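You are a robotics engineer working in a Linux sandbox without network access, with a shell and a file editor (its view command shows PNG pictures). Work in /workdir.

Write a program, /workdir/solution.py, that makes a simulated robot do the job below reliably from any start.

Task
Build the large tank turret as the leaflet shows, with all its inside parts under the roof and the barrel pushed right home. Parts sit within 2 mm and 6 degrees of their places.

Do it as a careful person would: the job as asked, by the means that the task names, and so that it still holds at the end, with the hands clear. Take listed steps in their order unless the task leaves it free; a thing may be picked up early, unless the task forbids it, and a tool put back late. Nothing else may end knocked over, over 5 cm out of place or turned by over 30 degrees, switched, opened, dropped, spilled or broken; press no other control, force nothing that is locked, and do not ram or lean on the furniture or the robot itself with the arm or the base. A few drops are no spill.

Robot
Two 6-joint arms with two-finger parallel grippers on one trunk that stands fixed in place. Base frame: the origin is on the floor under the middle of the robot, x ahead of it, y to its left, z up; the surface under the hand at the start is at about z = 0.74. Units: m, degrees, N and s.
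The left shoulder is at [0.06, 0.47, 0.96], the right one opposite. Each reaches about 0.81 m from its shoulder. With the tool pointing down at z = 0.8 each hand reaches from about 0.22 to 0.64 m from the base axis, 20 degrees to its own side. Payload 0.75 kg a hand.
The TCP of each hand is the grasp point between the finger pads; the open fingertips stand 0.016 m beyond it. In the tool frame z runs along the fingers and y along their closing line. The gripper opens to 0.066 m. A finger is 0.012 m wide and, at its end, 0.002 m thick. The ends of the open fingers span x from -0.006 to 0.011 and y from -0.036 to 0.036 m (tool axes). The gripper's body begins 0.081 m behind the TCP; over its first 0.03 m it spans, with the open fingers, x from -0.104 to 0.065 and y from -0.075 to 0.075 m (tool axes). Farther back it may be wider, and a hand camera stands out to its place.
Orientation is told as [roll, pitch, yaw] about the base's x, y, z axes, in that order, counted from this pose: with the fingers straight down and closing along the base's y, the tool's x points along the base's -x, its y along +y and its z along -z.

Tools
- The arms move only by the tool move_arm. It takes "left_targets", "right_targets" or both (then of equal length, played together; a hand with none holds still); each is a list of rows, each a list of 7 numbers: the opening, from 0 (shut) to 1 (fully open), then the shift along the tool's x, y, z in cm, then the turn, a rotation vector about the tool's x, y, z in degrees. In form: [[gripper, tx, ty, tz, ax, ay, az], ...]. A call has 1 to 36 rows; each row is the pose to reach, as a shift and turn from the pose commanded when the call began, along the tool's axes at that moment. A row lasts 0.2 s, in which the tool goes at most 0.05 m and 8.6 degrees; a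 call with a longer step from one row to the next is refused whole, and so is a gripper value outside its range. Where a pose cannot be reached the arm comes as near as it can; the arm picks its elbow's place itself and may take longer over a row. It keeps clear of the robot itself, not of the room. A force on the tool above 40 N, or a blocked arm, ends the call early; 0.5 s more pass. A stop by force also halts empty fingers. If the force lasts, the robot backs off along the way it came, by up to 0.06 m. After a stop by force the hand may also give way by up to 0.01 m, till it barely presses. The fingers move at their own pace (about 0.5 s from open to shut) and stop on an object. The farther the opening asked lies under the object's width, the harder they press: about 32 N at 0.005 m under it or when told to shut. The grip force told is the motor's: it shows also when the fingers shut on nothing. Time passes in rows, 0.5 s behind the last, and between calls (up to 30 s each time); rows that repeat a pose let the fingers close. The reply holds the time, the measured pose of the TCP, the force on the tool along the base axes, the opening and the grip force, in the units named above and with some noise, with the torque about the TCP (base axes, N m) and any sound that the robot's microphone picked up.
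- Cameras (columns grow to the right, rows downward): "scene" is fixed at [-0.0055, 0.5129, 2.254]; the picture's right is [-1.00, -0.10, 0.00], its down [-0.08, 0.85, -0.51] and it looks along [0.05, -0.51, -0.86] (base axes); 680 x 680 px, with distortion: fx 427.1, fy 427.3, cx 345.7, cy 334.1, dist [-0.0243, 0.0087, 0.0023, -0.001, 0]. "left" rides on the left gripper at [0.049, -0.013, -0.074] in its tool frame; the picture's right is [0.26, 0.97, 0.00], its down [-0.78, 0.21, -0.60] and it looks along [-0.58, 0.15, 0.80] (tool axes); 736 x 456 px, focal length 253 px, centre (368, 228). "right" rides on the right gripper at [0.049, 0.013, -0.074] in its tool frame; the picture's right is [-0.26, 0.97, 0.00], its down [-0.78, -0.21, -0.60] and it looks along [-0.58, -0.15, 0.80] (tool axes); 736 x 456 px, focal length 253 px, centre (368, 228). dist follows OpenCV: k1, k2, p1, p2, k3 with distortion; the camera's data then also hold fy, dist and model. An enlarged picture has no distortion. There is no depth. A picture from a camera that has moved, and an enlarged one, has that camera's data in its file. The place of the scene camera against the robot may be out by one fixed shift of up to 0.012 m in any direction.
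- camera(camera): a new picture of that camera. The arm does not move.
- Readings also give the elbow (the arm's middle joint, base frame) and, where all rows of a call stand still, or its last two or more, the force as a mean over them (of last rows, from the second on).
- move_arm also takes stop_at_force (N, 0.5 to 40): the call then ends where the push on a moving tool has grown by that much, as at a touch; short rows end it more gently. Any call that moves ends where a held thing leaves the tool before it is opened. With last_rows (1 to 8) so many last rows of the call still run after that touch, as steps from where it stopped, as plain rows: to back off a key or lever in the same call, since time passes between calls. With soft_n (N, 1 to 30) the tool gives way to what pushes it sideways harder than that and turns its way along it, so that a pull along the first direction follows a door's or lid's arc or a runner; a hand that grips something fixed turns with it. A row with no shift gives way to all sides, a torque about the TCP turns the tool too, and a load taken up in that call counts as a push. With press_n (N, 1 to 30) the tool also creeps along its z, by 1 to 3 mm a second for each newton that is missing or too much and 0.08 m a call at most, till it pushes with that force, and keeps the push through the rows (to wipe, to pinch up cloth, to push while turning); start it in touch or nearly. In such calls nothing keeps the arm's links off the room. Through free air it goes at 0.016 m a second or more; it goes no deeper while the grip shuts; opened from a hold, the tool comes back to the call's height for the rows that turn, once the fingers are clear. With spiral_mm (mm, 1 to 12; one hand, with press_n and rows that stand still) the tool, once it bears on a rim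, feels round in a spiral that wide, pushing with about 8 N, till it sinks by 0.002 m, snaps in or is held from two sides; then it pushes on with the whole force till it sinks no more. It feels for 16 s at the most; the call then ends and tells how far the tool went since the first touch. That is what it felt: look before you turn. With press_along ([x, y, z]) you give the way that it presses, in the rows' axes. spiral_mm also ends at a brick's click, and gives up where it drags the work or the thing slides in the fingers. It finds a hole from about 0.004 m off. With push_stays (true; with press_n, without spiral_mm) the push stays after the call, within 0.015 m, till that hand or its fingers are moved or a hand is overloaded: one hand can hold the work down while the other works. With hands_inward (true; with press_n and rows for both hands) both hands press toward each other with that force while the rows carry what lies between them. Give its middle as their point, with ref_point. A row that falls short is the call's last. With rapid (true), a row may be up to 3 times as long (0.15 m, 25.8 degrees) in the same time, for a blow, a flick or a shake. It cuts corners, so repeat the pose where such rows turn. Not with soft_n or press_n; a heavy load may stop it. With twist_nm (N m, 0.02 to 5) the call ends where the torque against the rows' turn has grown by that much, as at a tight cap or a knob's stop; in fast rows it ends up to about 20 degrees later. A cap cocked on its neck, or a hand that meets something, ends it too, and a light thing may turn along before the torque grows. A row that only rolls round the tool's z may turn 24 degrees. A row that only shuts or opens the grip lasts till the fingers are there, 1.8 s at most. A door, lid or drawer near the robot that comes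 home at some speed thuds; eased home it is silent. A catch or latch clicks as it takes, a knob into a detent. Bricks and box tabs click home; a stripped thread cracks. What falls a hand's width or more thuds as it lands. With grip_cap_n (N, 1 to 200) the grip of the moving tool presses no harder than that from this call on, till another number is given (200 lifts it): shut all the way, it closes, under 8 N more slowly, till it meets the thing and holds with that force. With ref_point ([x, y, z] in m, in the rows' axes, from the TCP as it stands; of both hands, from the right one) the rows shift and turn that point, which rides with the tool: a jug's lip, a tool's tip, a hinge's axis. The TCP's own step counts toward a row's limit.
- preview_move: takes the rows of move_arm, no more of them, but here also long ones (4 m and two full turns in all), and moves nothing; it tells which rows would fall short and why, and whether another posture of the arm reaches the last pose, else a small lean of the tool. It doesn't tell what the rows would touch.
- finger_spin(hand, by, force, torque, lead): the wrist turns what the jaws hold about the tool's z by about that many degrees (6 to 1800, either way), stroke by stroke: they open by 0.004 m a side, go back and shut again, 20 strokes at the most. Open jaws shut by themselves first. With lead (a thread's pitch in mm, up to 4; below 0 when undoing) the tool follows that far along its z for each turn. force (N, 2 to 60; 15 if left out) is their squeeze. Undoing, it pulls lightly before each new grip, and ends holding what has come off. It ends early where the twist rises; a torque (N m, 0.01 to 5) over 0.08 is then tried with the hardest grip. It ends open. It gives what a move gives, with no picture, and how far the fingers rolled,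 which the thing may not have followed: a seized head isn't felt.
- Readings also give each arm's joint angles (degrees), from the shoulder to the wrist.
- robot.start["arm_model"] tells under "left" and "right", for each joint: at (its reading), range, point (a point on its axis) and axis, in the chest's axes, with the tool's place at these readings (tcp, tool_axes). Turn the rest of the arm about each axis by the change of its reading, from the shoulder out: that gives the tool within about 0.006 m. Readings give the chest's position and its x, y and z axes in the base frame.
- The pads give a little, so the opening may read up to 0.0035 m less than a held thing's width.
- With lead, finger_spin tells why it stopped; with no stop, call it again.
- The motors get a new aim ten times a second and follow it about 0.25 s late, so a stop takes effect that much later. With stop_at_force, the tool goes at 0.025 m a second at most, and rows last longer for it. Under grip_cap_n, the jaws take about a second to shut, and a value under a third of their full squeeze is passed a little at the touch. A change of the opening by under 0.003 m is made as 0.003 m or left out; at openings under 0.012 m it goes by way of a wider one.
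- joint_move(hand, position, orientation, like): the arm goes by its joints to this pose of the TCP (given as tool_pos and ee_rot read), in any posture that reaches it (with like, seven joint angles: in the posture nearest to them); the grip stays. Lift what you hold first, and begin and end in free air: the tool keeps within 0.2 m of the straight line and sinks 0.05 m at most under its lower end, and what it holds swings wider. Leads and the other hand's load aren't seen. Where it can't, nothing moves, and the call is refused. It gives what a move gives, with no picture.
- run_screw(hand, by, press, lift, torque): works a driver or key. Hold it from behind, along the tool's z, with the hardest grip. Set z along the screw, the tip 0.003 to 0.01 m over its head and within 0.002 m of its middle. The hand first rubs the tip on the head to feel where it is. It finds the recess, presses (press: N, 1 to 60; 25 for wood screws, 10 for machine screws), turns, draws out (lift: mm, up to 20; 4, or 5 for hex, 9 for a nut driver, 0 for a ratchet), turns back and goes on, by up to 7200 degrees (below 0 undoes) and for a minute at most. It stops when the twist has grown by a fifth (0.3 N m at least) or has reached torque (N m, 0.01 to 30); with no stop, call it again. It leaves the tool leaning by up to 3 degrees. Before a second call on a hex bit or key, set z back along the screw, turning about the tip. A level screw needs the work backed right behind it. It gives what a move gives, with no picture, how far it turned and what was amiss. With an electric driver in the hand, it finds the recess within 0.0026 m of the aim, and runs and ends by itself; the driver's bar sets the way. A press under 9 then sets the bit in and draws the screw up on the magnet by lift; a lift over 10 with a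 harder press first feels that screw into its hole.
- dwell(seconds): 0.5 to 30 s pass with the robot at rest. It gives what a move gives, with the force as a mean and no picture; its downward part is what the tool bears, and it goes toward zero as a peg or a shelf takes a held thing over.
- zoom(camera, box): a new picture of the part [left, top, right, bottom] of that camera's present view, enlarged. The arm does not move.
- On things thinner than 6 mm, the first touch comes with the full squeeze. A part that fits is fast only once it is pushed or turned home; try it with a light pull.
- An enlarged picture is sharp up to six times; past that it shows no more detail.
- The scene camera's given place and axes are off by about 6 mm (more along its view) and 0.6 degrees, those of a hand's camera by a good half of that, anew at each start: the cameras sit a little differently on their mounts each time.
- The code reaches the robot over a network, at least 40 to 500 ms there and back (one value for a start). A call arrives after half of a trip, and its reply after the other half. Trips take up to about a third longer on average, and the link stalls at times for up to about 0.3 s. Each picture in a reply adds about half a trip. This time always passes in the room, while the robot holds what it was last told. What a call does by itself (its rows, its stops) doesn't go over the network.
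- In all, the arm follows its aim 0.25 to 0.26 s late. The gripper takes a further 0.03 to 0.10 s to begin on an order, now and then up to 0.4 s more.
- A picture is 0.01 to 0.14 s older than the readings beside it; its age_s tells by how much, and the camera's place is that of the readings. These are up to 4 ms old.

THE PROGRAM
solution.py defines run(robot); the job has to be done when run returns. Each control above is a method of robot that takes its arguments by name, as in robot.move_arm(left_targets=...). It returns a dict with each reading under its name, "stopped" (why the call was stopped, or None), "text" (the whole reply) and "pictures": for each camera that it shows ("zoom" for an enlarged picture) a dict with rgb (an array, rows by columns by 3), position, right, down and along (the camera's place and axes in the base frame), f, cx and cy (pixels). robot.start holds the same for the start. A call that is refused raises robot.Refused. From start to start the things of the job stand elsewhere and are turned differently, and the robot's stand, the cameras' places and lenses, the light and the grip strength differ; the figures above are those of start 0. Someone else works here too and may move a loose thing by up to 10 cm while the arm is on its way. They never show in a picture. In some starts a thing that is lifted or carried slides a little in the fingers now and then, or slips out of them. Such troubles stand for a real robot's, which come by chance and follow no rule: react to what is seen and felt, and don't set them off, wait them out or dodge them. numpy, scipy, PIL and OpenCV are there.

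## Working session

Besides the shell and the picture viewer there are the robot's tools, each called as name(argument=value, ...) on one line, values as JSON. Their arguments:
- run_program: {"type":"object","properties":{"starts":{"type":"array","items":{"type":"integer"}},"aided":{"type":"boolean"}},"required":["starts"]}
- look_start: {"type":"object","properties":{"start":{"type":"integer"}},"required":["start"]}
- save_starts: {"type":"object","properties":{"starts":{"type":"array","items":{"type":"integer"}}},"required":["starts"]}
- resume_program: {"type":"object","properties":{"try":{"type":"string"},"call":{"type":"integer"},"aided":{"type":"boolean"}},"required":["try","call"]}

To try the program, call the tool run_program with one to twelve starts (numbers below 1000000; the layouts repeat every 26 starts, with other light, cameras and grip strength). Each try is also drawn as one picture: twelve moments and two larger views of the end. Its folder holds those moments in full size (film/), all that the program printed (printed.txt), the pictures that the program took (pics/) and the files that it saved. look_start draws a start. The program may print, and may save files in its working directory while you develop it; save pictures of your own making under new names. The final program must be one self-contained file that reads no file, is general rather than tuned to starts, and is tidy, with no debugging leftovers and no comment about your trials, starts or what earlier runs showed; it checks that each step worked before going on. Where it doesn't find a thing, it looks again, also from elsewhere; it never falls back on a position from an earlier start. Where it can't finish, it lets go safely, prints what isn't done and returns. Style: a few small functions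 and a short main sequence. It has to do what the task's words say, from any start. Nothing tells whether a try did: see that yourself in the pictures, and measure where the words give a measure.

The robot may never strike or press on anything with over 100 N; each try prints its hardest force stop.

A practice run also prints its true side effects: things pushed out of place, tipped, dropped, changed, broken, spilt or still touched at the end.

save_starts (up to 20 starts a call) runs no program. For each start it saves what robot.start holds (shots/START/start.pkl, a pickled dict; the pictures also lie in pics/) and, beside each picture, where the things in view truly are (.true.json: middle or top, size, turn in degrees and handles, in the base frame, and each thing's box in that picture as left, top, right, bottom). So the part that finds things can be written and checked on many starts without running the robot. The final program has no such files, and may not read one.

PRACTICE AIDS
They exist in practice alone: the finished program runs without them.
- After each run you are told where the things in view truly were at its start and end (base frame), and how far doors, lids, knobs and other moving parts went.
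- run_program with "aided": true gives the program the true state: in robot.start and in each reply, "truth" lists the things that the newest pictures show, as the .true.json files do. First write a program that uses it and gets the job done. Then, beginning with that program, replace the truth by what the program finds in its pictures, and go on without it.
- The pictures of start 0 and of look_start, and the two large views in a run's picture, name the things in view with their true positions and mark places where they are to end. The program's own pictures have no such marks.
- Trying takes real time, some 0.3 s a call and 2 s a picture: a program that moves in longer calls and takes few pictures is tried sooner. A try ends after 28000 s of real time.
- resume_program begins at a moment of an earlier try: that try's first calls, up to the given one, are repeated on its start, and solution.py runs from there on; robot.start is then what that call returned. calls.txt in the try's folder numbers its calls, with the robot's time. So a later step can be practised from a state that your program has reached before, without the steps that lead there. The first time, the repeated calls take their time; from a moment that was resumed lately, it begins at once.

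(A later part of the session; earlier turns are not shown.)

```bash
cd /workdir && cat src/c_vision.py src/d_arm.py
```

```text
# ---------------------------------------------------------------- seeing

BOARD_BLUE = np.array([68, 100, 137])
# For each paint: redness, blueness and brightness (as in Picture.colours), and how far each may be off.
PAINTS = np.array([[-.18, -.85, 4.35, .17, .3, .65], [.8, -.62, 4.1, .2, .25, .7], [.66, -2, 4.4, .36, .75, .7],
                   [1.5, -.4, 4.4, .55, .3, .6], [0, 0, 3.55, .27, .35, .5], [0, -.08, 4.2, .23, .3, .65],
                   [.06, -.25, 4.85, .18, .26, .65], [0, -.1, 4.7, .4, .5, .9], [.44, -.8, 4.9, .12, .2, .45],
                   [-.82, .7, 4.6, .2, .2, .5], [0, 0, 0, 99, 99, 99]], 'f4')


def likeness(colours, paints):
    table = PAINTS[paints]
    return 1 / (1 + (((colours - table[..., :3]) / table[..., 3:]) ** 2).sum(-1) ** 2 / 6)


def weights(paints):
    """Edges with the same paint on both sides are often faint, and count less."""
    return np.where(paints[0] == paints[1], .25, 1)


def sample(image, uv):
    flat = (uv - .5).astype('f4').reshape(-1, uv.shape[-2], 2)
    found = cv2.remap(image, flat, None, cv2.INTER_LINEAR, borderMode=cv2.BORDER_REPLICATE)
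    return found.reshape(uv.shape[:-1] + image.shape[2:])


class Picture:
    """A picture of a hand's camera, with the readings of that arm."""

    def __init__(self, arm, data):
        self.arm, self.rgb, self.opening = arm, data['rgb'], arm.opening
        self.focus, self.centre = data['f'], np.array([data['cx'], data['cy']])
        self.readings = arm.inverse(arm.reading)
        self.locate()

    def locate(self):
        """Works out where the camera was, and which pixels the fingers leave clear."""
        self.tool = self.arm.forward(self.readings + self.arm.offsets)
        self.camera = self.tool @ self.arm.mount
        self.view, self.blurred = inv(self.camera), {}
        self.clear = np.ones(self.rgb.shape[:2], 'u1')
        corners = fingers(self.opening).corners
        for side in (1, -1):
            finger = np.vstack([corners[corners[:, 1] * side > 0], [-20, side * (self.opening / 2 + 40), -60]])
            self.cover(apply(self.tool, finger), .5, self.clear)
        self.clear[[0, 1, -2, -1]] = self.clear[:, [0, 1, -2, -1]] = 0

    def relative_to(self, T):
        """This picture with its camera placed in the frame of a pose."""
        picture = copy.copy(self)
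        picture.camera, picture.view = inv(T) @ self.camera, self.view @ T
        return picture

    def cover(self, points, margin, image, value=0):
        """Paints over the convex hull of some points, and a margin round it."""
        hull = cv2.convexHull(self.project(points).astype('i4'))
        cv2.fillConvexPoly(image, hull, value)
        cv2.polylines(image, [hull], True, value, min(int(2 * margin * self.scale(points.mean(0))) + 1, 99))

    def project(self, points):
        seen = apply(self.view, points)
        return seen[..., :2] / np.maximum(seen[..., 2:], 3) * self.focus + self.centre

    def scale(self, point):
        """Pixels to the millimetre at a point."""
        return self.focus / max(apply(self.view, point)[2], 3)

    def rays(self, uv):
        return np.c_[(uv - self.centre) / self.focus, np.ones(len(uv))]

    def colours(self, blur):
        """Redness, blueness and brightness on log scales."""
        blur = 2 ** round(np.log2(max(blur, 1)))
        if blur not in self.blurred:
            logs = np.log(cv2.GaussianBlur(self.rgb * self.arm.balance.astype('f4'), (0, 0), .8 * blur) + 10)
            self.blurred[blur] = logs @ np.array([[2.5, 0, 0], [-2.5, -2.5, 1], [0, 2.5, 0]], 'f4')
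        return self.blurred[blur]

    def contour(self, mesh, T, count, others=()):
        """Points on a mesh's visible edges: their places, normals in the picture, paints on both sides, spacing."""
        faces, edges = apply(self.view @ T, mesh.faces), apply(T, mesh.edges)
        a, b = (((mesh.normals @ (self.view @ T)[:3, :3].T) * faces[:, 0]).sum(1) < 0)[mesh.sides.T]
        edges = edges[(a != b) | (a & mesh.marked)]
        ends = np.cumsum(norm(edges[:, 1] - edges[:, 0], axis=1))
        along = (np.arange(count) + .5) * ends[-1] / count
        index = np.searchsorted(ends, along)
        tangents = unit(edges[index, 1] - edges[index, 0])
        points = edges[index, 1] - tangents * (ends[index] - along)[:, None]
        uv, depth = self.project(points), apply(self.view, points)[:, 2]
        run = self.project(points + .1 * tangents) - uv
        normals = unit(run) @ [[0, 1], [-1, 0]]
        keep = (sample(self.clear, uv) > 0) & (depth > 10) & (norm(run, axis=1) * depth > .04 * self.focus)
        points, uv, normals, depth = points[keep], uv[keep], normals[keep], depth[keep]
        faces = np.concatenate([faces] + [apply(self.view @ P, other.faces) for other, P in others])
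        paints = np.concatenate([mesh.paints] + [other.paints for other, _ in others] + [[ANY]])
        reach, hit = first_hit(faces, self.rays(np.r_[uv + .1 * normals, uv - .1 * normals]))
        keep = reach.reshape(2, -1).max(0) > depth - .7
        return points[keep], normals[keep], paints[hit].reshape(2, -1)[:, keep], ends[-1] / count

    def drift(self, mesh, A, B):
        """How far (mm) a mesh's outline lies apart in this picture between two poses."""
        points, normals, _, _ = self.contour(mesh, A, 600)
        moves = ((self.project(apply(B @ inv(A), points)) - self.project(points)) * normals).sum(1)
        return np.quantile(np.abs(moves), .9) / self.scale(A[:3, 3]) if len(moves) else np.inf

    def edginess(self, uv, normals, paints, width):
        """Contrast across edges supposed at these pixels, and how well the colours on both sides suit them."""
        image = self.colours(width / 1.5)
        a, b = sample(image, uv + width * normals), sample(image, uv - width * normals)
        return norm(a - b, axis=-1), (.15 + .85 * likeness(a, paints[0])) * (.15 + .85 * likeness(b, paints[1]))

    def edges_near(self, points, normals, paints, reach):
        """Offsets (mm) and strengths of the edges within reach of contour points, along their normals."""
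        scale = self.focus / apply(self.view, points)[:, 2]
        steps = np.linspace(-reach, reach, 25)[:, None]
        uv = self.project(points) + (steps * scale)[..., None] * normals
        contrast, suits = self.edginess(uv, normals, paints, max(1.5, reach * np.median(scale) / 6))
        a, b, c = contrast[:-2], contrast[1:-1], contrast[2:]
        offsets = steps[1:-1] + reach / 24 * np.clip((a - c) / np.minimum(a - 2 * b + c, -1e-6), -1, 1)
        peaks = (b >= a) & (b > c) & (sample(self.clear, uv[1:-1]) > 0)
        return offsets, peaks * b ** 2 / (b ** 2 + .03) * suits[1:-1]


def fit(mesh, T, pictures, freedom, reaches=(5, 2.5, 1.5), others=(), count=500):
    """Moves a mesh onto the edges in pictures, within its freedom (degrees about and mm along the base axes).

    Returns the pose and the share of the visible contour that was found there."""
    pivot, start, x, score = shift(*apply(T, mesh.middle)), T, np.zeros(6), 0
    for reach in reaches:
        found = []
        for picture in pictures:
            points, normals, paints, spacing = picture.contour(mesh, T, count, others)
            if len(points) > 8:
                seen = apply(picture.view, points)
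                push = np.c_[normals, -(normals * seen[:, :2]).sum(1) / seen[:, 2]] @ picture.view[:3, :3]
                J = np.c_[np.radians(np.cross(points - apply(T, mesh.middle), push)), push]
                grain = np.maximum(1, 2.5 * seen[:, 2] / picture.focus)
                offsets, strengths = picture.edges_near(points, normals, paints, reach)
                lengths = weights(paints) * spacing / grain ** 2
                found.append((J, offsets.T + (J @ x)[:, None], strengths.T, lengths))
        if not found:
            return T, 0
        J, offsets, strengths, lengths = map(np.concatenate, zip(*found))
        for spread in np.geomspace(reach / 2, reach / 5, 8):
            pulls = strengths * np.exp(-.5 * ((offsets - (J @ x)[:, None]) / spread) ** 2)
            pulls *= (lengths / (pulls.sum(1) + .1))[:, None]
            stiffness = J.T * pulls.sum(1) @ J + np.diag(1 / np.square(freedom))
            x = np.linalg.solve(stiffness, J.T @ (pulls * offsets).sum(1))
        T = pivot @ motion(x) @ inv(pivot) @ start
        score = np.average((strengths * np.exp(-((offsets - (J @ x)[:, None]) / .8) ** 2)).max(1), weights=lengths)
    return T, score


def slide(mesh, T, picture, shifts, width, others=(), count=150):
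    """The best of some shifts of a pose, judged by edges of the given coarseness (mm), and its score."""
    points, normals, paints, _ = picture.contour(mesh, T, count, others)
    if len(points) < 8:
        return T, 0
    uv = picture.project(points + shifts[:, None])
    contrast, suits = picture.edginess(uv, normals, paints, max(1.5, width * picture.scale(points.mean(0))))
    scores = np.average(contrast / (contrast + .4) * suits, 1, weights(paints))
    return shift(*shifts[scores.argmax()]) @ T, scores.max()


def turned_to_slots(T, picture):
    """The cupola's pose, turned so that its six vision slots lie on the dark marks round its wall, if they show."""
    a = np.radians(np.arange(0, 360, 2))
    rings = apply(T, np.array([np.c_[23 * np.cos(a), 23 * np.sin(a), 0 * a + z] for z in (6, 10, 14)]))
    low, middle, high = sample(picture.colours(1)[..., 2] * picture.clear, picture.project(rings))
    facing = (unit(picture.camera[:3, 3] - rings[1]) * unit(rings[1] - apply(T, 10 * Z))).sum(1)
    wave = (np.clip(np.minimum(low, high) - middle, 0, 1) * np.maximum(facing - .1, 0) * np.exp(6j * a)).sum()
    return T @ turn(Z, np.degrees(np.angle(wave)) / 6) if abs(wave) > .08 else T


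def lattice(reach, step, axes=(X, Y)):
    steps = np.arange(-(reach // step), reach // step + 1) * step
    return np.array(list(itertools.product(steps, repeat=len(axes)))) @ np.array(axes)


def find_mount(arm, pictures):
    """Sets where the camera sits on the hand, from the outline of the fingers."""
    tips = fingers(arm.opening, FINGER[-2:])
    tips.marked[:] = False
    tips.sides[(tips.edges[..., 2] < 0).all(1)] = 0
    picture = copy.copy(pictures[0])
    bright = np.sort([p.rgb for p in pictures], 0)[-2]
    picture.rgb = np.maximum(bright, (48 / arm.balance).astype('f4'))  # hides the fingers' hollows
    picture.blurred, picture.clear = {}, np.ones_like(picture.clear)
    T = picture.tool
    for reach, step in ((15, 1.5), (4, .8)):
        T, _ = slide(tips, T, picture, lattice(reach, step, (X, Y, Z)), step / 1.5)
    T, score = fit(tips, T, [picture], [.1, .1, .1, 9, 9, 9])
    if score < .3:
        raise Trouble(f'the {arm.side} camera does not show the fingers')
    arm.mount = inv(T) @ picture.camera


def find_balance(arm, pictures):
    """Sets the factors that take out a camera's colour cast, from the blue of the board."""
    blue = np.concatenate([p.rgb[blue_of(p) > 0] for p in pictures])
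    if len(blue) < 10000:
        raise Trouble(f'the {arm.side} camera does not show the board')
    arm.balance = BOARD_BLUE / np.median(blue, 0)


def blue_of(picture):
    redness, blueness, brightness = np.moveaxis(picture.colours(1), 2, 0)
    return ((blueness - redness > .75) & (redness < -.3) & (brightness > 3.7)) * picture.clear


def board_marks(picture):
    """Rays to points of the board's outline and to points of its printed grid."""
    blue, colours = cv2.morphologyEx(blue_of(picture), cv2.MORPH_OPEN, np.ones((3, 3))), picture.colours(1)
    warmth = colours[..., 0] - colours[..., 1]
    wood = ((warmth > .7) & (colours[..., 0] > .2) & (colours[..., 2] > 4.3)).astype('u1')
    near_both = cv2.dilate(blue, np.ones((5, 5))) * cv2.dilate(wood, np.ones((5, 5)))
    rim = (np.abs(warmth + .15) < .55) * near_both * picture.clear
    grey = colours[..., 2] + colours[..., 0] / 5
    ridge = (grey - cv2.GaussianBlur(grey, (0, 0), 2.5)) * cv2.erode(blue, np.ones((9, 9)))
    lines = ridge > max(np.quantile(ridge, 1 - .06 * blue.mean()), .005)
    return [picture.rays(np.argwhere(mask)[::step, ::-1] + .5) for mask, step in ((rim, 3), (lines, 4))]


def on_plane(camera, rays, height=0):
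    rays = rays @ camera[:3, :3].T
    return camera[:2, 3] + rays[:, :2] * (camera[2, 3] - height) / np.maximum(-rays[:, 2:], .05)


def rough_board(pictures):
    """The place, square to the robot, where the board would cover the most blue."""
    ground = lattice(700, 10).reshape(141, 141, 3) + [400, 0, BOARD_TOP]
    votes = sum(sample((2. * blue_of(p) - 1) * p.clear, p.project(ground))
                * (unit(p.camera[:3, 3] - ground)[..., 2] > .5) for p in pictures)
    return shift(*ground.reshape(-1, 3)[cv2.blur(np.sign(votes), tuple(BOARD_HALF[::-1] // 5 + 1)).argmax()])


def calibrate(arms, pictures):
    """Finds each camera's mount and colour cast, the errors of the joint readings, and the pose of the board."""
    for arm in arms:
        find_balance(arm, [p for p in pictures if p.arm is arm])
        find_mount(arm, [p for p in pictures if p.arm is arm])
    for picture in pictures:
        picture.locate()
    marks, guess = [board_marks(p) for p in pictures], rough_board(pictures)
    doubt = np.r_[np.tile([3] * 6 + [.4] * 6, 2), 10, 50, 50, .5]  # joints and mount of each arm, then the board

    def unpack(x):
        errors = {arm: (y[:6], motion(y[6:]) @ arm.mount) for arm, y in zip(arms, x[:24].reshape(2, 12))}
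        return guess @ motion([0, 0, *x[24:]]), errors

    def misses(x, spread, grid):
        board, errors = unpack(x)
        out = [x / doubt]
        for picture, (rim, lines) in zip(pictures, marks):
            offsets, mount = errors[picture.arm]
            camera = inv(board) @ picture.arm.forward(picture.readings + offsets) @ mount
            miss = (np.abs(on_plane(camera, rim)) - BOARD_HALF).max(1)
            if grid:
                off = (on_plane(camera, lines) + GRID / 2) % GRID - GRID / 2
                miss = np.r_[miss[::4], off[np.arange(len(off)), np.abs(off).argmin(1)]]
            out.append(.5 * miss / np.hypot(miss, spread))
        return np.concatenate(out)

    x = np.zeros(len(doubt))
    for stage in ((30, False), (10, False), (3, False), (3, True), (1.2, True)):
        x = least_squares(misses, x, x_scale=doubt, args=stage, max_nfev=12, ftol=1e-4).x
    if np.quantile(np.abs(misses(x, 1.2, True)), .4) > .35:
        raise Trouble("the board's grid is not made out")
    board, errors = unpack(x)
    for arm in arms:
        arm.offsets, arm.mount = errors[arm]
        arm.read(arm.reply)
    for picture in pictures:
        picture.locate()
    return board


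# ---------------------------------------------------------------- the arms

JOINT_LOW, JOINT_HIGH = np.array([-165, -95, 22, -140, 15, -168]), np.array([165, 67, 165, 140, 122, 168])
UPPER_ARM, FOREARM, WRIST = np.array([60, 0, 300]), 300, 200
SAG, PACE = np.array([0, -1.15, -.55, 0, 0, 0]), np.array([3, 3, 4, 6, 6, 8])
FRICTION, JERK = np.array([.24, .75, .38, .2, .17, .27]), np.array([.1, .09, .15, .13, .15, .15])


def between(A, B, share):
    """The pose that lies this share of the straight way from A to B."""
    step = inv(A) @ B
    return A @ motion(share * np.r_[rotation_vector(step), step[:3, 3]])


def gap(A, B, lever=100):
    """How far two poses are apart, a turn being counted at the end of a lever."""
    step = inv(A) @ B
    return norm(step[:3, 3]) + lever * np.radians(norm(rotation_vector(step)))


class Arm:
    """One arm, moved so as to make up for the sag and the friction of its joints."""

    def __init__(self, robot, side):
        self.robot, self.side, self.sign = robot, side, 1 if side == 'left' else -1
        self.shoulder = np.array([60, 470 * self.sign, 960])
        self.offsets, self.sag, self.play = np.zeros(6), SAG.copy(), np.ones(6)
        self.grip, self.balance = FULL_OPEN, np.ones(3)
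        self.load = self.held = None  # the part in the hand, and its pose in the tool frame
        self.read(robot.start)
        self.command = self.reading
        self.mount = inv(self.reading) @ camera_pose(robot.start['pictures'][side])

    def forward(self, q):
        elbow = shift(*self.shoulder) @ turn(Z, q[0]) @ turn(Y, q[1]) @ shift(*UPPER_ARM) @ turn(Y, q[2])
        wrist = pose(Rotation.from_euler('ZYZ', q[3:], degrees=True).as_matrix())
        return elbow @ shift(z=FOREARM) @ wrist @ shift(z=WRIST)

    def inverse(self, T):
        """Joint angles for one pose or a stack of poses; beyond its reach the arm is stretched."""
        w = T[..., :3, 3] - WRIST * T[..., :3, 2] - self.shoulder
        upper, crank = norm(UPPER_ARM), np.arctan2(UPPER_ARM[0], UPPER_ARM[2])
        bend = np.arccos(np.clip(((w * w).sum(-1) - upper ** 2 - FOREARM ** 2) / (2 * upper * FOREARM), -1, 1))
        fold = np.arctan2(FOREARM * np.sin(bend), upper + FOREARM * np.cos(bend))
        swing, lift = np.arctan2(w[..., 1], w[..., 0]), np.arctan2(norm(w[..., :2], axis=-1), w[..., 2]) - fold
        forearm = Rotation.from_euler('ZY', np.stack([swing, lift + bend], -1)).as_matrix()
        R = np.swapaxes(forearm, -1, -2) @ T[..., :3, :3]
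        wrist = (np.arctan2(R[..., 1, 2], R[..., 0, 2]), np.arccos(np.clip(R[..., 2, 2], -1, 1)),
                 np.arctan2(R[..., 2, 1], -R[..., 2, 0]))
        return np.degrees(np.stack([swing, lift - crank, bend + crank, *wrist], -1))

    def spare(self, T):
        """Degrees that the tightest joint has left at these poses."""
        q = self.inverse(T) - self.offsets
        return np.minimum(q - JOINT_LOW, JOINT_HIGH - q).min(-1)

    def call(self, control, **arguments):
        try:
            return getattr(self.robot, control)(**arguments)
        except self.robot.Refused as refusal:
            raise Trouble(f'{control} was refused: {refusal}') from refusal

    def read(self, reply):
        angles, place = reply[self.side + '_ee_rot'], reply[self.side + '_tool_pos']
        self.reading = pose(Rotation.from_euler('xyz', angles, degrees=True).as_matrix(), 1000 * np.array(place)) @ DOWN
        self.joints = self.inverse(self.reading) + self.offsets
        self.tool = self.forward(self.joints)
        self.opening = 1000 * reply[self.side + '_opening']
        self.reply = reply

    def send(self, joint_rows):
        """Commands true joint angles, row by row, in steps that the robot takes."""
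        poses = [self.command]
        for q in joint_rows:
            A, B = poses[-1], self.forward(q - self.offsets + self.sag * self.strain(q))
            n = int(max(norm(B[:3, 3] - A[:3, 3]) / 48, norm(rotation_vector(inv(A) @ B)) / 8.3)) + 1
            poses += [between(A, B, k / n) for k in range(1, n + 1)]
        for k in range(1, len(poses), 36):
            steps = inv(self.command) @ np.array(poses[k:k + 36])
            rows = [[self.grip / FULL_OPEN, *S[:3, 3] / 10, *rotation_vector(S)] for S in steps]
            self.read(self.call('move_arm', **{self.side + '_targets': np.array(rows).tolist()}))
            self.command = self.command @ steps[-1]
            if self.reply['stopped'] or 'out of reach' in self.reply['text']:
                self.command = self.reading
                raise Trouble(f"the {self.side} arm was stopped: {self.reply['stopped'] or 'out of reach'}")

    def strain(self, q):
        """How the shoulder's load, and with it its sag and friction, grows with the reach."""
        return np.array([1, norm(self.forward(q)[:2, 3] - self.shoulder[:2]) / 480, 1, 1, 1, 1])

    def follow(self, path, learn=True):
        """Goes through joint angles, leading each joint against its friction, and ends with no pull on them."""
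        path = np.array(path)
        ways = np.clip(np.diff(np.vstack([self.joints, path]), axis=0) / .01, -1, 1)
        rows = [q + self.strain(q) * FRICTION * self.play * way for q, way in zip(path, ways)]
        self.send(rows + rows[-1:] * 2 + [path[-1]])
        if learn:
            miss = np.clip(path[-1] - self.joints, -1, 1) * np.abs(ways[-1])
            self.sag = np.clip(self.sag + miss * [.1, .4, .3, .1, .15, .1], SAG - .6, SAG + .6)
            self.play = np.clip(self.play + .06 * miss * ways[-1] / FRICTION, .5, 1.6)

    def glide(self, T, step=10, learn=True):
        """Goes straight to a pose, by that many millimetres a row."""
        n = int(gap(self.tool, T) / step) + 1
        self.follow(self.inverse(np.array([between(self.tool, T, k / n) for k in range(1, n + 1)])), learn)

    def settle(self, T, within, point=np.zeros(3), loose=Z):
        """Nudges the tool to a pose, as judged at a point that it carries and less strictly along one direction.

        Joints stick and jerk, so only those move that do more good than harm."""
        def miss(q):
            P = self.forward(q)
            off = apply(P, point) - apply(T, point)
            return np.r_[.6 * rotation_vector(P @ inv(T)), off - .5 * (off @ loose) * loose]

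        for attempt in range(12):
            now = miss(self.joints)
            note('nudge', miss=norm(now))
            if norm(now) < within * 1.05 ** attempt or (attempt > 2 and norm(now) > 3):
                break
            J = np.array([miss(self.joints + .1 * e) - now for e in np.eye(6)]).T / .1
            options = []
            for moving in list(itertools.product((0, 1), repeat=6))[1:]:
                step = np.linalg.lstsq(J * moving, -now, rcond=None)[0]
                options.append((norm(now + J @ step) ** 2 + norm(J * moving * JERK) ** 2, step))
            step = min(options, key=lambda option: option[0])[1]
            self.follow(np.linspace(self.joints, self.joints + step, int(np.abs(step).max() / .3) + 3)[1:])

    def wiggle(self, T, twist):
        """Presses lightly toward a pose while the wrist circles and twists."""
        q, a = self.inverse(T), np.radians(np.arange(12) * 75)
        lead = self.strain(q) * FRICTION * [0, 1, .5, 0, 0, 0]
        lever = max(np.sin(np.radians(q[4])), .5)
        circles = np.c_[np.zeros((12, 3)), .65 * np.cos(a) / lever, .65 * np.sin(a), twist * np.sin(1.4 * a)]
        self.send([*(q + lead + circles), q + lead, q])

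    def work_in(self, T, twist=None):
        """Goes down to a pose and returns how far it stays short. Given a twist, it wiggles where it is held back."""
        def short():
            return self.tool[2, 3] - T[2, 3]

        stalls = 0
        while short() > .3 and stalls < 2:
            was = short()
            self.glide(shift(z=max(was - 4, -1.5)) @ T, 3, learn=False)
            note('push', lag=short(), off=(T - self.tool)[:3, 3], force=self.reply[self.side + '_wrist_force'])
            if twist and short() > max(was - 2.5, 1):
                self.wiggle(shift(z=short() - 2) @ T, twist)
                note('wiggle', lag=short(), off=(T - self.tool)[:3, 3])
            stalls = stalls + 1 if short() > was - .8 else 0
        return short()

    def travel(self, T, lifts=lambda way: np.zeros(len(way))):
        """Goes to a pose by the joints, with each pose on the way lifted by as much as `lifts` asks for."""
        a, b = self.joints, self.inverse(T)
        way = np.array([self.forward(q) for q in np.linspace(a, b, int((np.abs(b - a) / PACE).max()) + 2)])
        lifts = maximum_filter1d(np.maximum(lifts(way), 0), 3)
        way[:, 2, 3] += lifts
        path = np.clip(self.inverse(way), JOINT_LOW + self.offsets, JOINT_HIGH + self.offsets)
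        if lifts[0] > 3:
            self.glide(self.forward(path[0]), learn=False)
        self.follow(path[1:])
        if lifts[-1] > 0:
            self.glide(T)

    def jump(self, T):
        """Goes to a pose high above the table, which makes the commanded pose known."""
        angles = Rotation.from_matrix((T @ DOWN)[:3, :3]).as_euler('xyz', degrees=True)
        q = self.inverse(T) * [-self.sign, 1, 1, -self.sign, 1, -self.sign]
        self.read(self.call('joint_move', hand=self.side, position=(T[:3, 3] / 1000).tolist(),
                            orientation=angles.tolist(), like=np.insert(q, 2, 0).tolist()))
        self.command = T

    def look(self, point=None, size=0):
        """A picture, enlarged round a point if one is given."""
        if point is None:
            return Picture(self, self.call('camera', camera=self.side)['pictures'][self.side])
        data = self.robot.start['pictures'][self.side]
        seen, whole = apply(inv(self.tool @ self.mount), point), np.array(data['rgb'].shape[1::-1])
        half = whole / 2 * np.clip(2 * size * data['f'] / seen[2] / whole[1], 1 / 6, 1)
        middle = np.clip(seen[:2] / seen[2] * data['f'] + [data['cx'], data['cy']], half, whole - half)
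        window = np.r_[middle - half, middle + half].round().astype(int).tolist()
        return Picture(self, self.call('zoom', camera=self.side, box=window)['pictures']['zoom'])

    def viewpoint(self, point, distance, headings, leans):
        """Of the poses with these headings and leans that show a point, the first in easy reach."""
        aim = apply(self.mount, distance * unit(np.array([0, -.45, 1])))
        poses = np.array([shift(*point) @ hand(0, 0, 0, a, b) @ shift(*-aim) for a in headings for b in leans])
        return poses[np.argmax(np.minimum(self.spare(poses), 8))]

        if min(opening, self.grip, self.opening + 2) < FULL_OPEN:
            self.grip = float(np.clip(opening, 0, FULL_OPEN))
            self.send([self.joints] * 4)


def camera_pose(data):
    axes = Rotation.from_matrix(np.array([data['right'], data['down'], data['along']]).T).as_matrix()
    return pose(axes, 1000 * np.array(data['position']))


def hand(x, y, z, heading=0, lean=0, roll=0):
    """The tool pointing down, turned to a heading, its tip leaning ahead and to the left."""
    return shift(x, y, z) @ turn(Z, heading) @ turn(Y, -lean) @ turn(X, roll) @ DOWN
```

```bash
cd /workdir && cat src/e_scene.py src/e_scene2.py
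```

```text
# ---------------------------------------------------------------- finding the parts

CELL = 2
PLAN = lattice(600, CELL).reshape(601, 601, 3)[160:450]  # points of the board's plane, in the board's frame
# How far a fit may move a thing: degrees about the base axes, and millimetres along them.
RESTING, LEANING, ASKEW = [.4, .4, 30, 30, 30, .4], [10, 10, 30, 30, 30, 4], [30] * 6
HELD, SLID = [.2, .2, .3, .3, .3, .2], [9, 9, 9, 4, 4, 4]
STANDING, SEATED, PROUD = [.3, .3, 2, 3, 3, .7], [3, 3, 3, 1, 1, 1], [4, 4, 4, 3, 3, 1]


def stamp(mesh, T, size):
    """The outline of a mesh from above, as a square picture round its middle."""
    image = np.zeros((2 * size + 1,) * 2, 'u1')
    corners = apply(T, mesh.corners) - apply(T, mesh.middle)
    return cv2.fillConvexPoly(image, cv2.convexHull(np.round(corners[:, 1::-1] / CELL + size).astype('i4')), 1)


class Chart:
    """The heights of some placed meshes and of the table under them, by the square millimetre."""

    def __init__(self, table, things):
        self.heights = {0: np.full((900, 1500), table, 'f4')}
        faces = np.concatenate([apply(T, mesh.faces) for mesh, T in things])
        for face in faces[np.argsort(faces[..., 2].max(1))]:
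            cv2.fillConvexPoly(self.heights[0], np.stack(self.cells(face)[::-1], 1), face[:, 2].max())

    @staticmethod
    def cells(points):
        return np.clip(points[..., 0] + .5, 0, 899).astype('i4'), np.clip(points[..., 1] + 750.5, 0, 1499).astype('i4')

    def under(self, points, margin=0):
        """The greatest height within a margin of each point; with a margin below zero, the least."""
        if margin not in self.heights:
            disc = cv2.getStructuringElement(cv2.MORPH_ELLIPSE, (2 * abs(margin) + 1,) * 2)
            self.heights[margin] = (cv2.dilate if margin > 0 else cv2.erode)(self.heights[0], disc)
        return self.heights[margin][self.cells(points)]

    def lift(self, points, margin=0):
        """How far a body of points has to rise to stand on what is under it."""
        return (self.under(points, margin) - points[..., 2]).max(-1)


class Scene:
    """The board and what is known of the parts that are not yet built in."""

    def __init__(self, board, parts):
        self.board, self.parts = board, list(parts)
        self.table = board[2, 3] + TABLE - BOARD_TOP
        self.ground, self.fittings = (Chart(self.table, [(mesh, board)]) for mesh in (Mesh(BOARD.bodies[0]), BOARD))

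    def chart(self, *without, more=()):
        things = [(part.mesh, part.pose) for part in self.known() if part not in without]
        return Chart(self.table, [(BOARD, self.board), (LEAFLET, self.board), (TRUNK, np.eye(4)), *things, *more])

    def grounded(self, part, T, overlap=2):
        """The pose raised or lowered onto the table, or onto the board where it overlaps that by so much.

        The barrel may also lie on its rests."""
        ground, margin = (self.fittings, -2) if part.mesh is BARREL else (self.ground, -overlap)
        return shift(z=ground.lift(apply(T, part.points), margin)) @ T

    def lying(self, part, spot, attitude):
        return self.grounded(part, shift(*spot[:2]) @ attitude @ shift(*-part.mesh.middle))

    def slope(self, spot, reach):
        """The axis about which a thing would tip off the board's edge here, or None if the edge is out of reach."""
        place = apply(inv(self.board), spot)[:2]
        beyond = np.abs(place) - BOARD_HALF
        if abs(beyond.max()) < reach:
            return np.cross(Z, self.board[:3, beyond.argmax()] * np.sign(place[beyond.argmax()]))

    def likeliest(self, part, pictures, tried):
        """The spot and heading at which a part's colours and outline stand out best."""
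        points = apply(self.board, PLAN + [0, 0, 12])
        shown, weight = 0, 1e-3
        for picture in pictures:
            colours, uv = picture.colours(1), picture.project(points)
            maps = np.dstack([np.max([likeness(colours, paint) for paint in paints], 0)
                              for paints in (part.colours, [WOOD, BLUE])])
            for x0, x1, y0, y1, z in FITTINGS:
                picture.cover(box(x0, x1, y0, y1, 0, z, WOOD, self.board)[0].reshape(-1, 3), 0, maps, (0, 1))
            for other in self.known():
                picture.cover(apply(other.pose, other.mesh.corners), 3, maps, (0, 1))
            steep = (sample(picture.clear, uv) * unit(picture.camera[:3, 3] - points)[..., 2] ** 6)[..., None]
            shown, weight = shown + steep * sample(maps, uv), weight + steep
        own, ground = np.moveaxis(shown / weight, 2, 0).astype('f4')
        size, peaks = int(part.mesh.radius / CELL) + 8, []
        own *= cv2.morphologyEx(ground, cv2.MORPH_CLOSE, np.ones((size + 20,) * 2))  # only what lies on board or table
        allowed = self.chart(*self.parts).under(points) < points[..., 2] + 170
        for spot in tried:
            allowed &= norm(points - spot, axis=-1) > 20
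        for heading in np.arange(0, 180, 500 / part.mesh.radius):
            inner = stamp(part.mesh, turn(Z, heading) @ part.rests[0], size)
            outer = cv2.dilate(inner, np.ones((13, 13))) - cv2.dilate(inner, np.ones((5, 5)))
            scores = cv2.filter2D(own, -1, inner / inner.sum() - outer / outer.sum()) * allowed
            peaks.append((scores.max(), heading, scores.argmax()))
        _, heading, cell = max(peaks)
        return points.reshape(-1, 3)[cell], heading

    def known(self):
        return [part for part in self.parts if part.pose is not None]

    def lost(self):
        return [part for part in self.parts if part.pose is None]

    def on_turret(self, part, T):
        turret = self.parts[0]
        if part is turret or turret.pose is None:
            return False
        return Chart(0, [(turret.mesh, turret.pose)]).under(apply(T, part.points), -2).max() > 0

    def refit(self, part, T, pictures):
        """Fits a loose part to pictures: lying flat, leaning on the board's edge, or resting on other things."""
        others = self.near(T, part)

        def fitted(P, overlap, *freedoms):
            for freedom, reaches in zip(freedoms, ((5, 2.5), (2.5, 1.5))):
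                P, score = fit(part.mesh, self.grounded(part, P, overlap), pictures, freedom, reaches, others, 300)
            return P, score

        flat = fitted(part.laid_flat(T), 7, RESTING, RESTING)
        if part.fell_from is not None or self.on_turret(part, T):
            return best([flat, fit(part.mesh, T, pictures, SLID, others=others)])
        if np.ptp(self.fittings.under(apply(T, part.points), -2)) == 0 and flat[1] > .4:
            return flat
        leaning = fitted(T, 2, LEANING, LEANING[:5] + [part.mesh.radius / 30])
        return leaning if leaning[1] > 1.1 * flat[1] else flat

    def near(self, T, part):
        """The meshes and poses of the things next to a part."""
        middle = apply(T, part.mesh.middle)
        return [(p.mesh, p.pose) for p in self.known() if p is not part
                and norm(apply(p.pose, p.mesh.middle) - middle) < p.mesh.radius + part.mesh.radius + 20]

    def identify(self, part, pictures, spot, heading):
        """The pose near a spot in which a part fits the pictures (a close one first) best, and its score."""
        axis, large, found = self.slope(spot, part.mesh.radius), part.mesh.radius > LARGE, []
        tips = [np.eye(4)] + ([] if axis is None or large else [turn(axis, 15), turn(axis, 30)])
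        for k, rest in enumerate(part.rests):
            period = 360 / part.turns if abs(rest[2, 2]) > .999 else 360
            headings = np.arange(0, period, min(15, 240 / part.mesh.radius))
            if large:
                headings = heading + np.r_[-6:7:2, 174:187:2]
            shifts = lattice(16 + part.mesh.radius / 8, 2)
            rough = [slide(part.mesh, self.lying(part, spot, tip @ turn(Z, a) @ rest), pictures[0], shifts, 1.5)
                     for tip in tips for a in headings]
            found += [self.refit(part, T, pictures) for T in leading(rough, 2 if k else 6)]
        return best((T, score * (1 if part.is_upright(T, .75) else .85)) for T, score in found)  # upright is likelier

    def fallen(self, part, pictures, spot):
        """The same for a large part that has fallen near a spot, and may lie askew on other things."""
        tips = [np.eye(4)] + [turn(apply(turn(Z, a), X), tilt) for a in range(0, 360, 45) for tilt in (10, 20, 30)]
        attitudes = [turn(Z, part.heading(part.fell_from) + a) @ part.rests[0] for a in range(-32, 33, 8)]
        shifts = np.concatenate([lattice(60, 5) + z * Z for z in (0, 18, 36, 54)])
        rough = [slide(part.mesh, self.lying(part, spot, tip @ attitude), pictures[0], shifts, 3)
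                 for tip in tips for attitude in attitudes]
        T, _ = best(fit(part.mesh, T, pictures, ASKEW, (9, 6, 4, 2.5), self.near(T, part), 300) for T in leading(rough, 12))
        return self.refit(part, T, pictures)


# ---------------------------------------------------------------- planning

MOVE_COST, SLACK, ROBOT_FRONT = 4, 5, 250
# Where things may be set down, in the board's frame.
SPOTS = lattice(380, 10)[np.abs(lattice(380, 10)[:, 0] + 15) < 115]


def awkwardness(arm, part, poses, chart):
    """What each grip costs an arm at each of some poses of a part; infinite where it cannot be had."""
    tools = (poses[:, None] @ part.grips).reshape(-1, 4, 4)
    costs, usable = np.full(len(tools), np.inf), np.flatnonzero(tools[:, 2, 2] < -.55)
    if len(usable):
        spare = np.minimum(arm.spare(tools[usable]), arm.spare(shift(z=50) @ tools[usable]))
        usable, spare = usable[spare > 3], spare[spare > 3]
        grip = usable % len(part.grips)
        points = apply_each(tools[usable].astype('f4'), hand_points(part.widths + SLACK).astype('f4')[grip])
        costs[usable] = part.costs[grip] + 5 * (1 + tools[usable, 2, 2]) + 12 / spare
        for margin, penalty in ((-part.leeway, np.inf), (0, 8), (2, 1.5), (5, .5)):
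            costs[usable] += np.where(chart.lift(points, margin) > -margin / 2 - .5, penalty, 0)
    return costs.reshape(len(poses), len(part.grips))


def stopovers(scene, arms, part, chart):
    """Poses in which a part could lie free on the board: near each arm, and between them."""
    spots, poses = apply(scene.board, SPOTS), []
    far = np.array([norm(spots[:, :2] - arm.shoulder[:2], axis=1) for arm in arms])
    for rest in part.rests[:2]:
        for heading in np.arange(0, 360 / (part.turns if rest[2, 2] > .999 else 1), 22.5):
            T = turn(Z, heading) @ rest @ shift(*-part.mesh.middle)
            T = shift(z=-apply(T, part.points)[:, 2].min()) @ T
            points = spots[:, None] + apply(T, part.points)
            free = (chart.under(points, 6) < spots[0, 2] + 1).all(1) & (chart.lift(points) > -1)
            free &= (chart.under(points, -8) > spots[0, 2] - 1).mean(1) > (.7 if part.mesh is ROOF else .9)
            crowded = sum(35 * (chart.under(points, margin).max(1) > spots[0, 2] + 11) for margin in (14, 28))
            for distance in (*np.abs(far - 440), far.max(0)) if free.any() else ():
                poses.append(shift(*spots[np.where(free, distance + crowded, np.inf).argmin()]) @ T)
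    return np.array(poses).reshape(-1, 4, 4)


def first_move(start, stops, goals):
    """Of the cheapest way to a goal, the first grip and the index of the pose to go to among stops and goals.

    Each argument holds the costs of all grips, a row for each pose."""
    costs = np.r_[stops, 1.5 * goals]
    to_go = np.r_[np.full(len(stops), np.inf), np.zeros(len(goals))]
    for _ in range(3):
        to_go = np.minimum(to_go, ((to_go[:, None] + costs).min(0) + costs).min(1) + MOVE_COST)
    totals = start + to_go[:, None] + costs
    index, grip = np.unravel_index(totals.argmin(), totals.shape)
    return grip, index, totals.min()


def plan(scene, arms, part, goals, fitters, reserved=()):
    """The arm, the grip and the pose for a part's next move, and whether that pose is a goal; None if there is no way.

    With no goals, any upright pose clear of what is reserved will do."""
    chart = scene.chart(part)

    def costs(poses, able=arms):
        return np.hstack([awkwardness(arm, part, poses, chart) + (0 if arm in able else np.inf) for arm in arms])

    stops = stopovers(scene, arms, part, scene.chart(part, more=reserved))
    if goals is None:
        goals = stops[part.is_upright(stops, .99)]
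    start, ends = costs(part.pose[None]), costs(goals, fitters)
    if (start + ends).min() < MOVE_COST:
        stops = stops[:1]
    grip, index, total = first_move(start, costs(stops), ends)
    note('plan', part=part.name, total=total)
    if np.isfinite(total):
        return arms[grip // len(part.grips)], grip % len(part.grips), np.r_[stops, goals][index], index >= len(stops)


def in_the_way(scene, arms, site):
    """The loose parts that lie where the turret is to stand, or so near it that they would be hard to take."""
    def cost(part, *more):
        chart = scene.chart(part, scene.parts[0], more=more)
        return min(awkwardness(arm, part, part.pose[None], chart).min() for arm in arms)

    taken = Chart(0, [(SITE, site)])
    return [part for part in scene.known()[1:]
            if taken.under(apply(part.pose, part.points)).max() > 0 or cost(part, (SITE, site)) > cost(part) + 2]


def choose_site(scene, arms):
    """A pose for the shell where the left hand reaches all of it and the right hand can push the barrel in."""
    sites = np.array([scene.board @ shift(*spot) @ turn(Z, heading)
                      for spot in SPOTS[SPOTS[:, 0] > -110] for heading in range(-130, -59, 10)])
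    costs = 0
    for arm, x, easy in ((arms[0], 115, 480), (arms[0], 0, 460), (arms[1], 170, 590)):
        reach = norm((sites @ shift(x))[:, :2, 3] - arm.shoulder[:2], axis=1)
        costs += np.maximum(reach - easy, 0) ** 2 / 400
    costs[sites[:, 0, 3] + 370 * sites[:, 0, 0] < ROBOT_FRONT] = np.inf
    sites, costs = sites[np.argsort(costs)[:3000]], np.sort(costs)[:3000]
    turret = SHELL.joined(Mesh(rod(9, 0, 255, GREEN)), BORE).points(10)
    costs[scene.fittings.lift(apply_each(sites, turret), 4) > .5] = np.inf
    footprints = apply_each(sites, SITE.points(10) * [1, 1, 0])
    covers = {part: Chart(0, [(part.mesh, part.pose)]).under(footprints, 5).max(1) > 0 for part in scene.known()[1:]}
    costs += sum(covered * (8 if part.mesh is ROOF else 3) for part, covered in covers.items())
    for _ in range(12):
        site = sites[costs.argmin()]
        stuck = [p for p in in_the_way(scene, arms, site) if not plan(scene, arms, p, None, arms, [(SITE, site)])]
        if not stuck:
            break
        costs += 6 * covers[stuck[0]] + 30 * (norm(sites[:, :2, 3] - site[:2, 3], axis=1) < 25)
    note('site', cost=costs.min())
    return site
```

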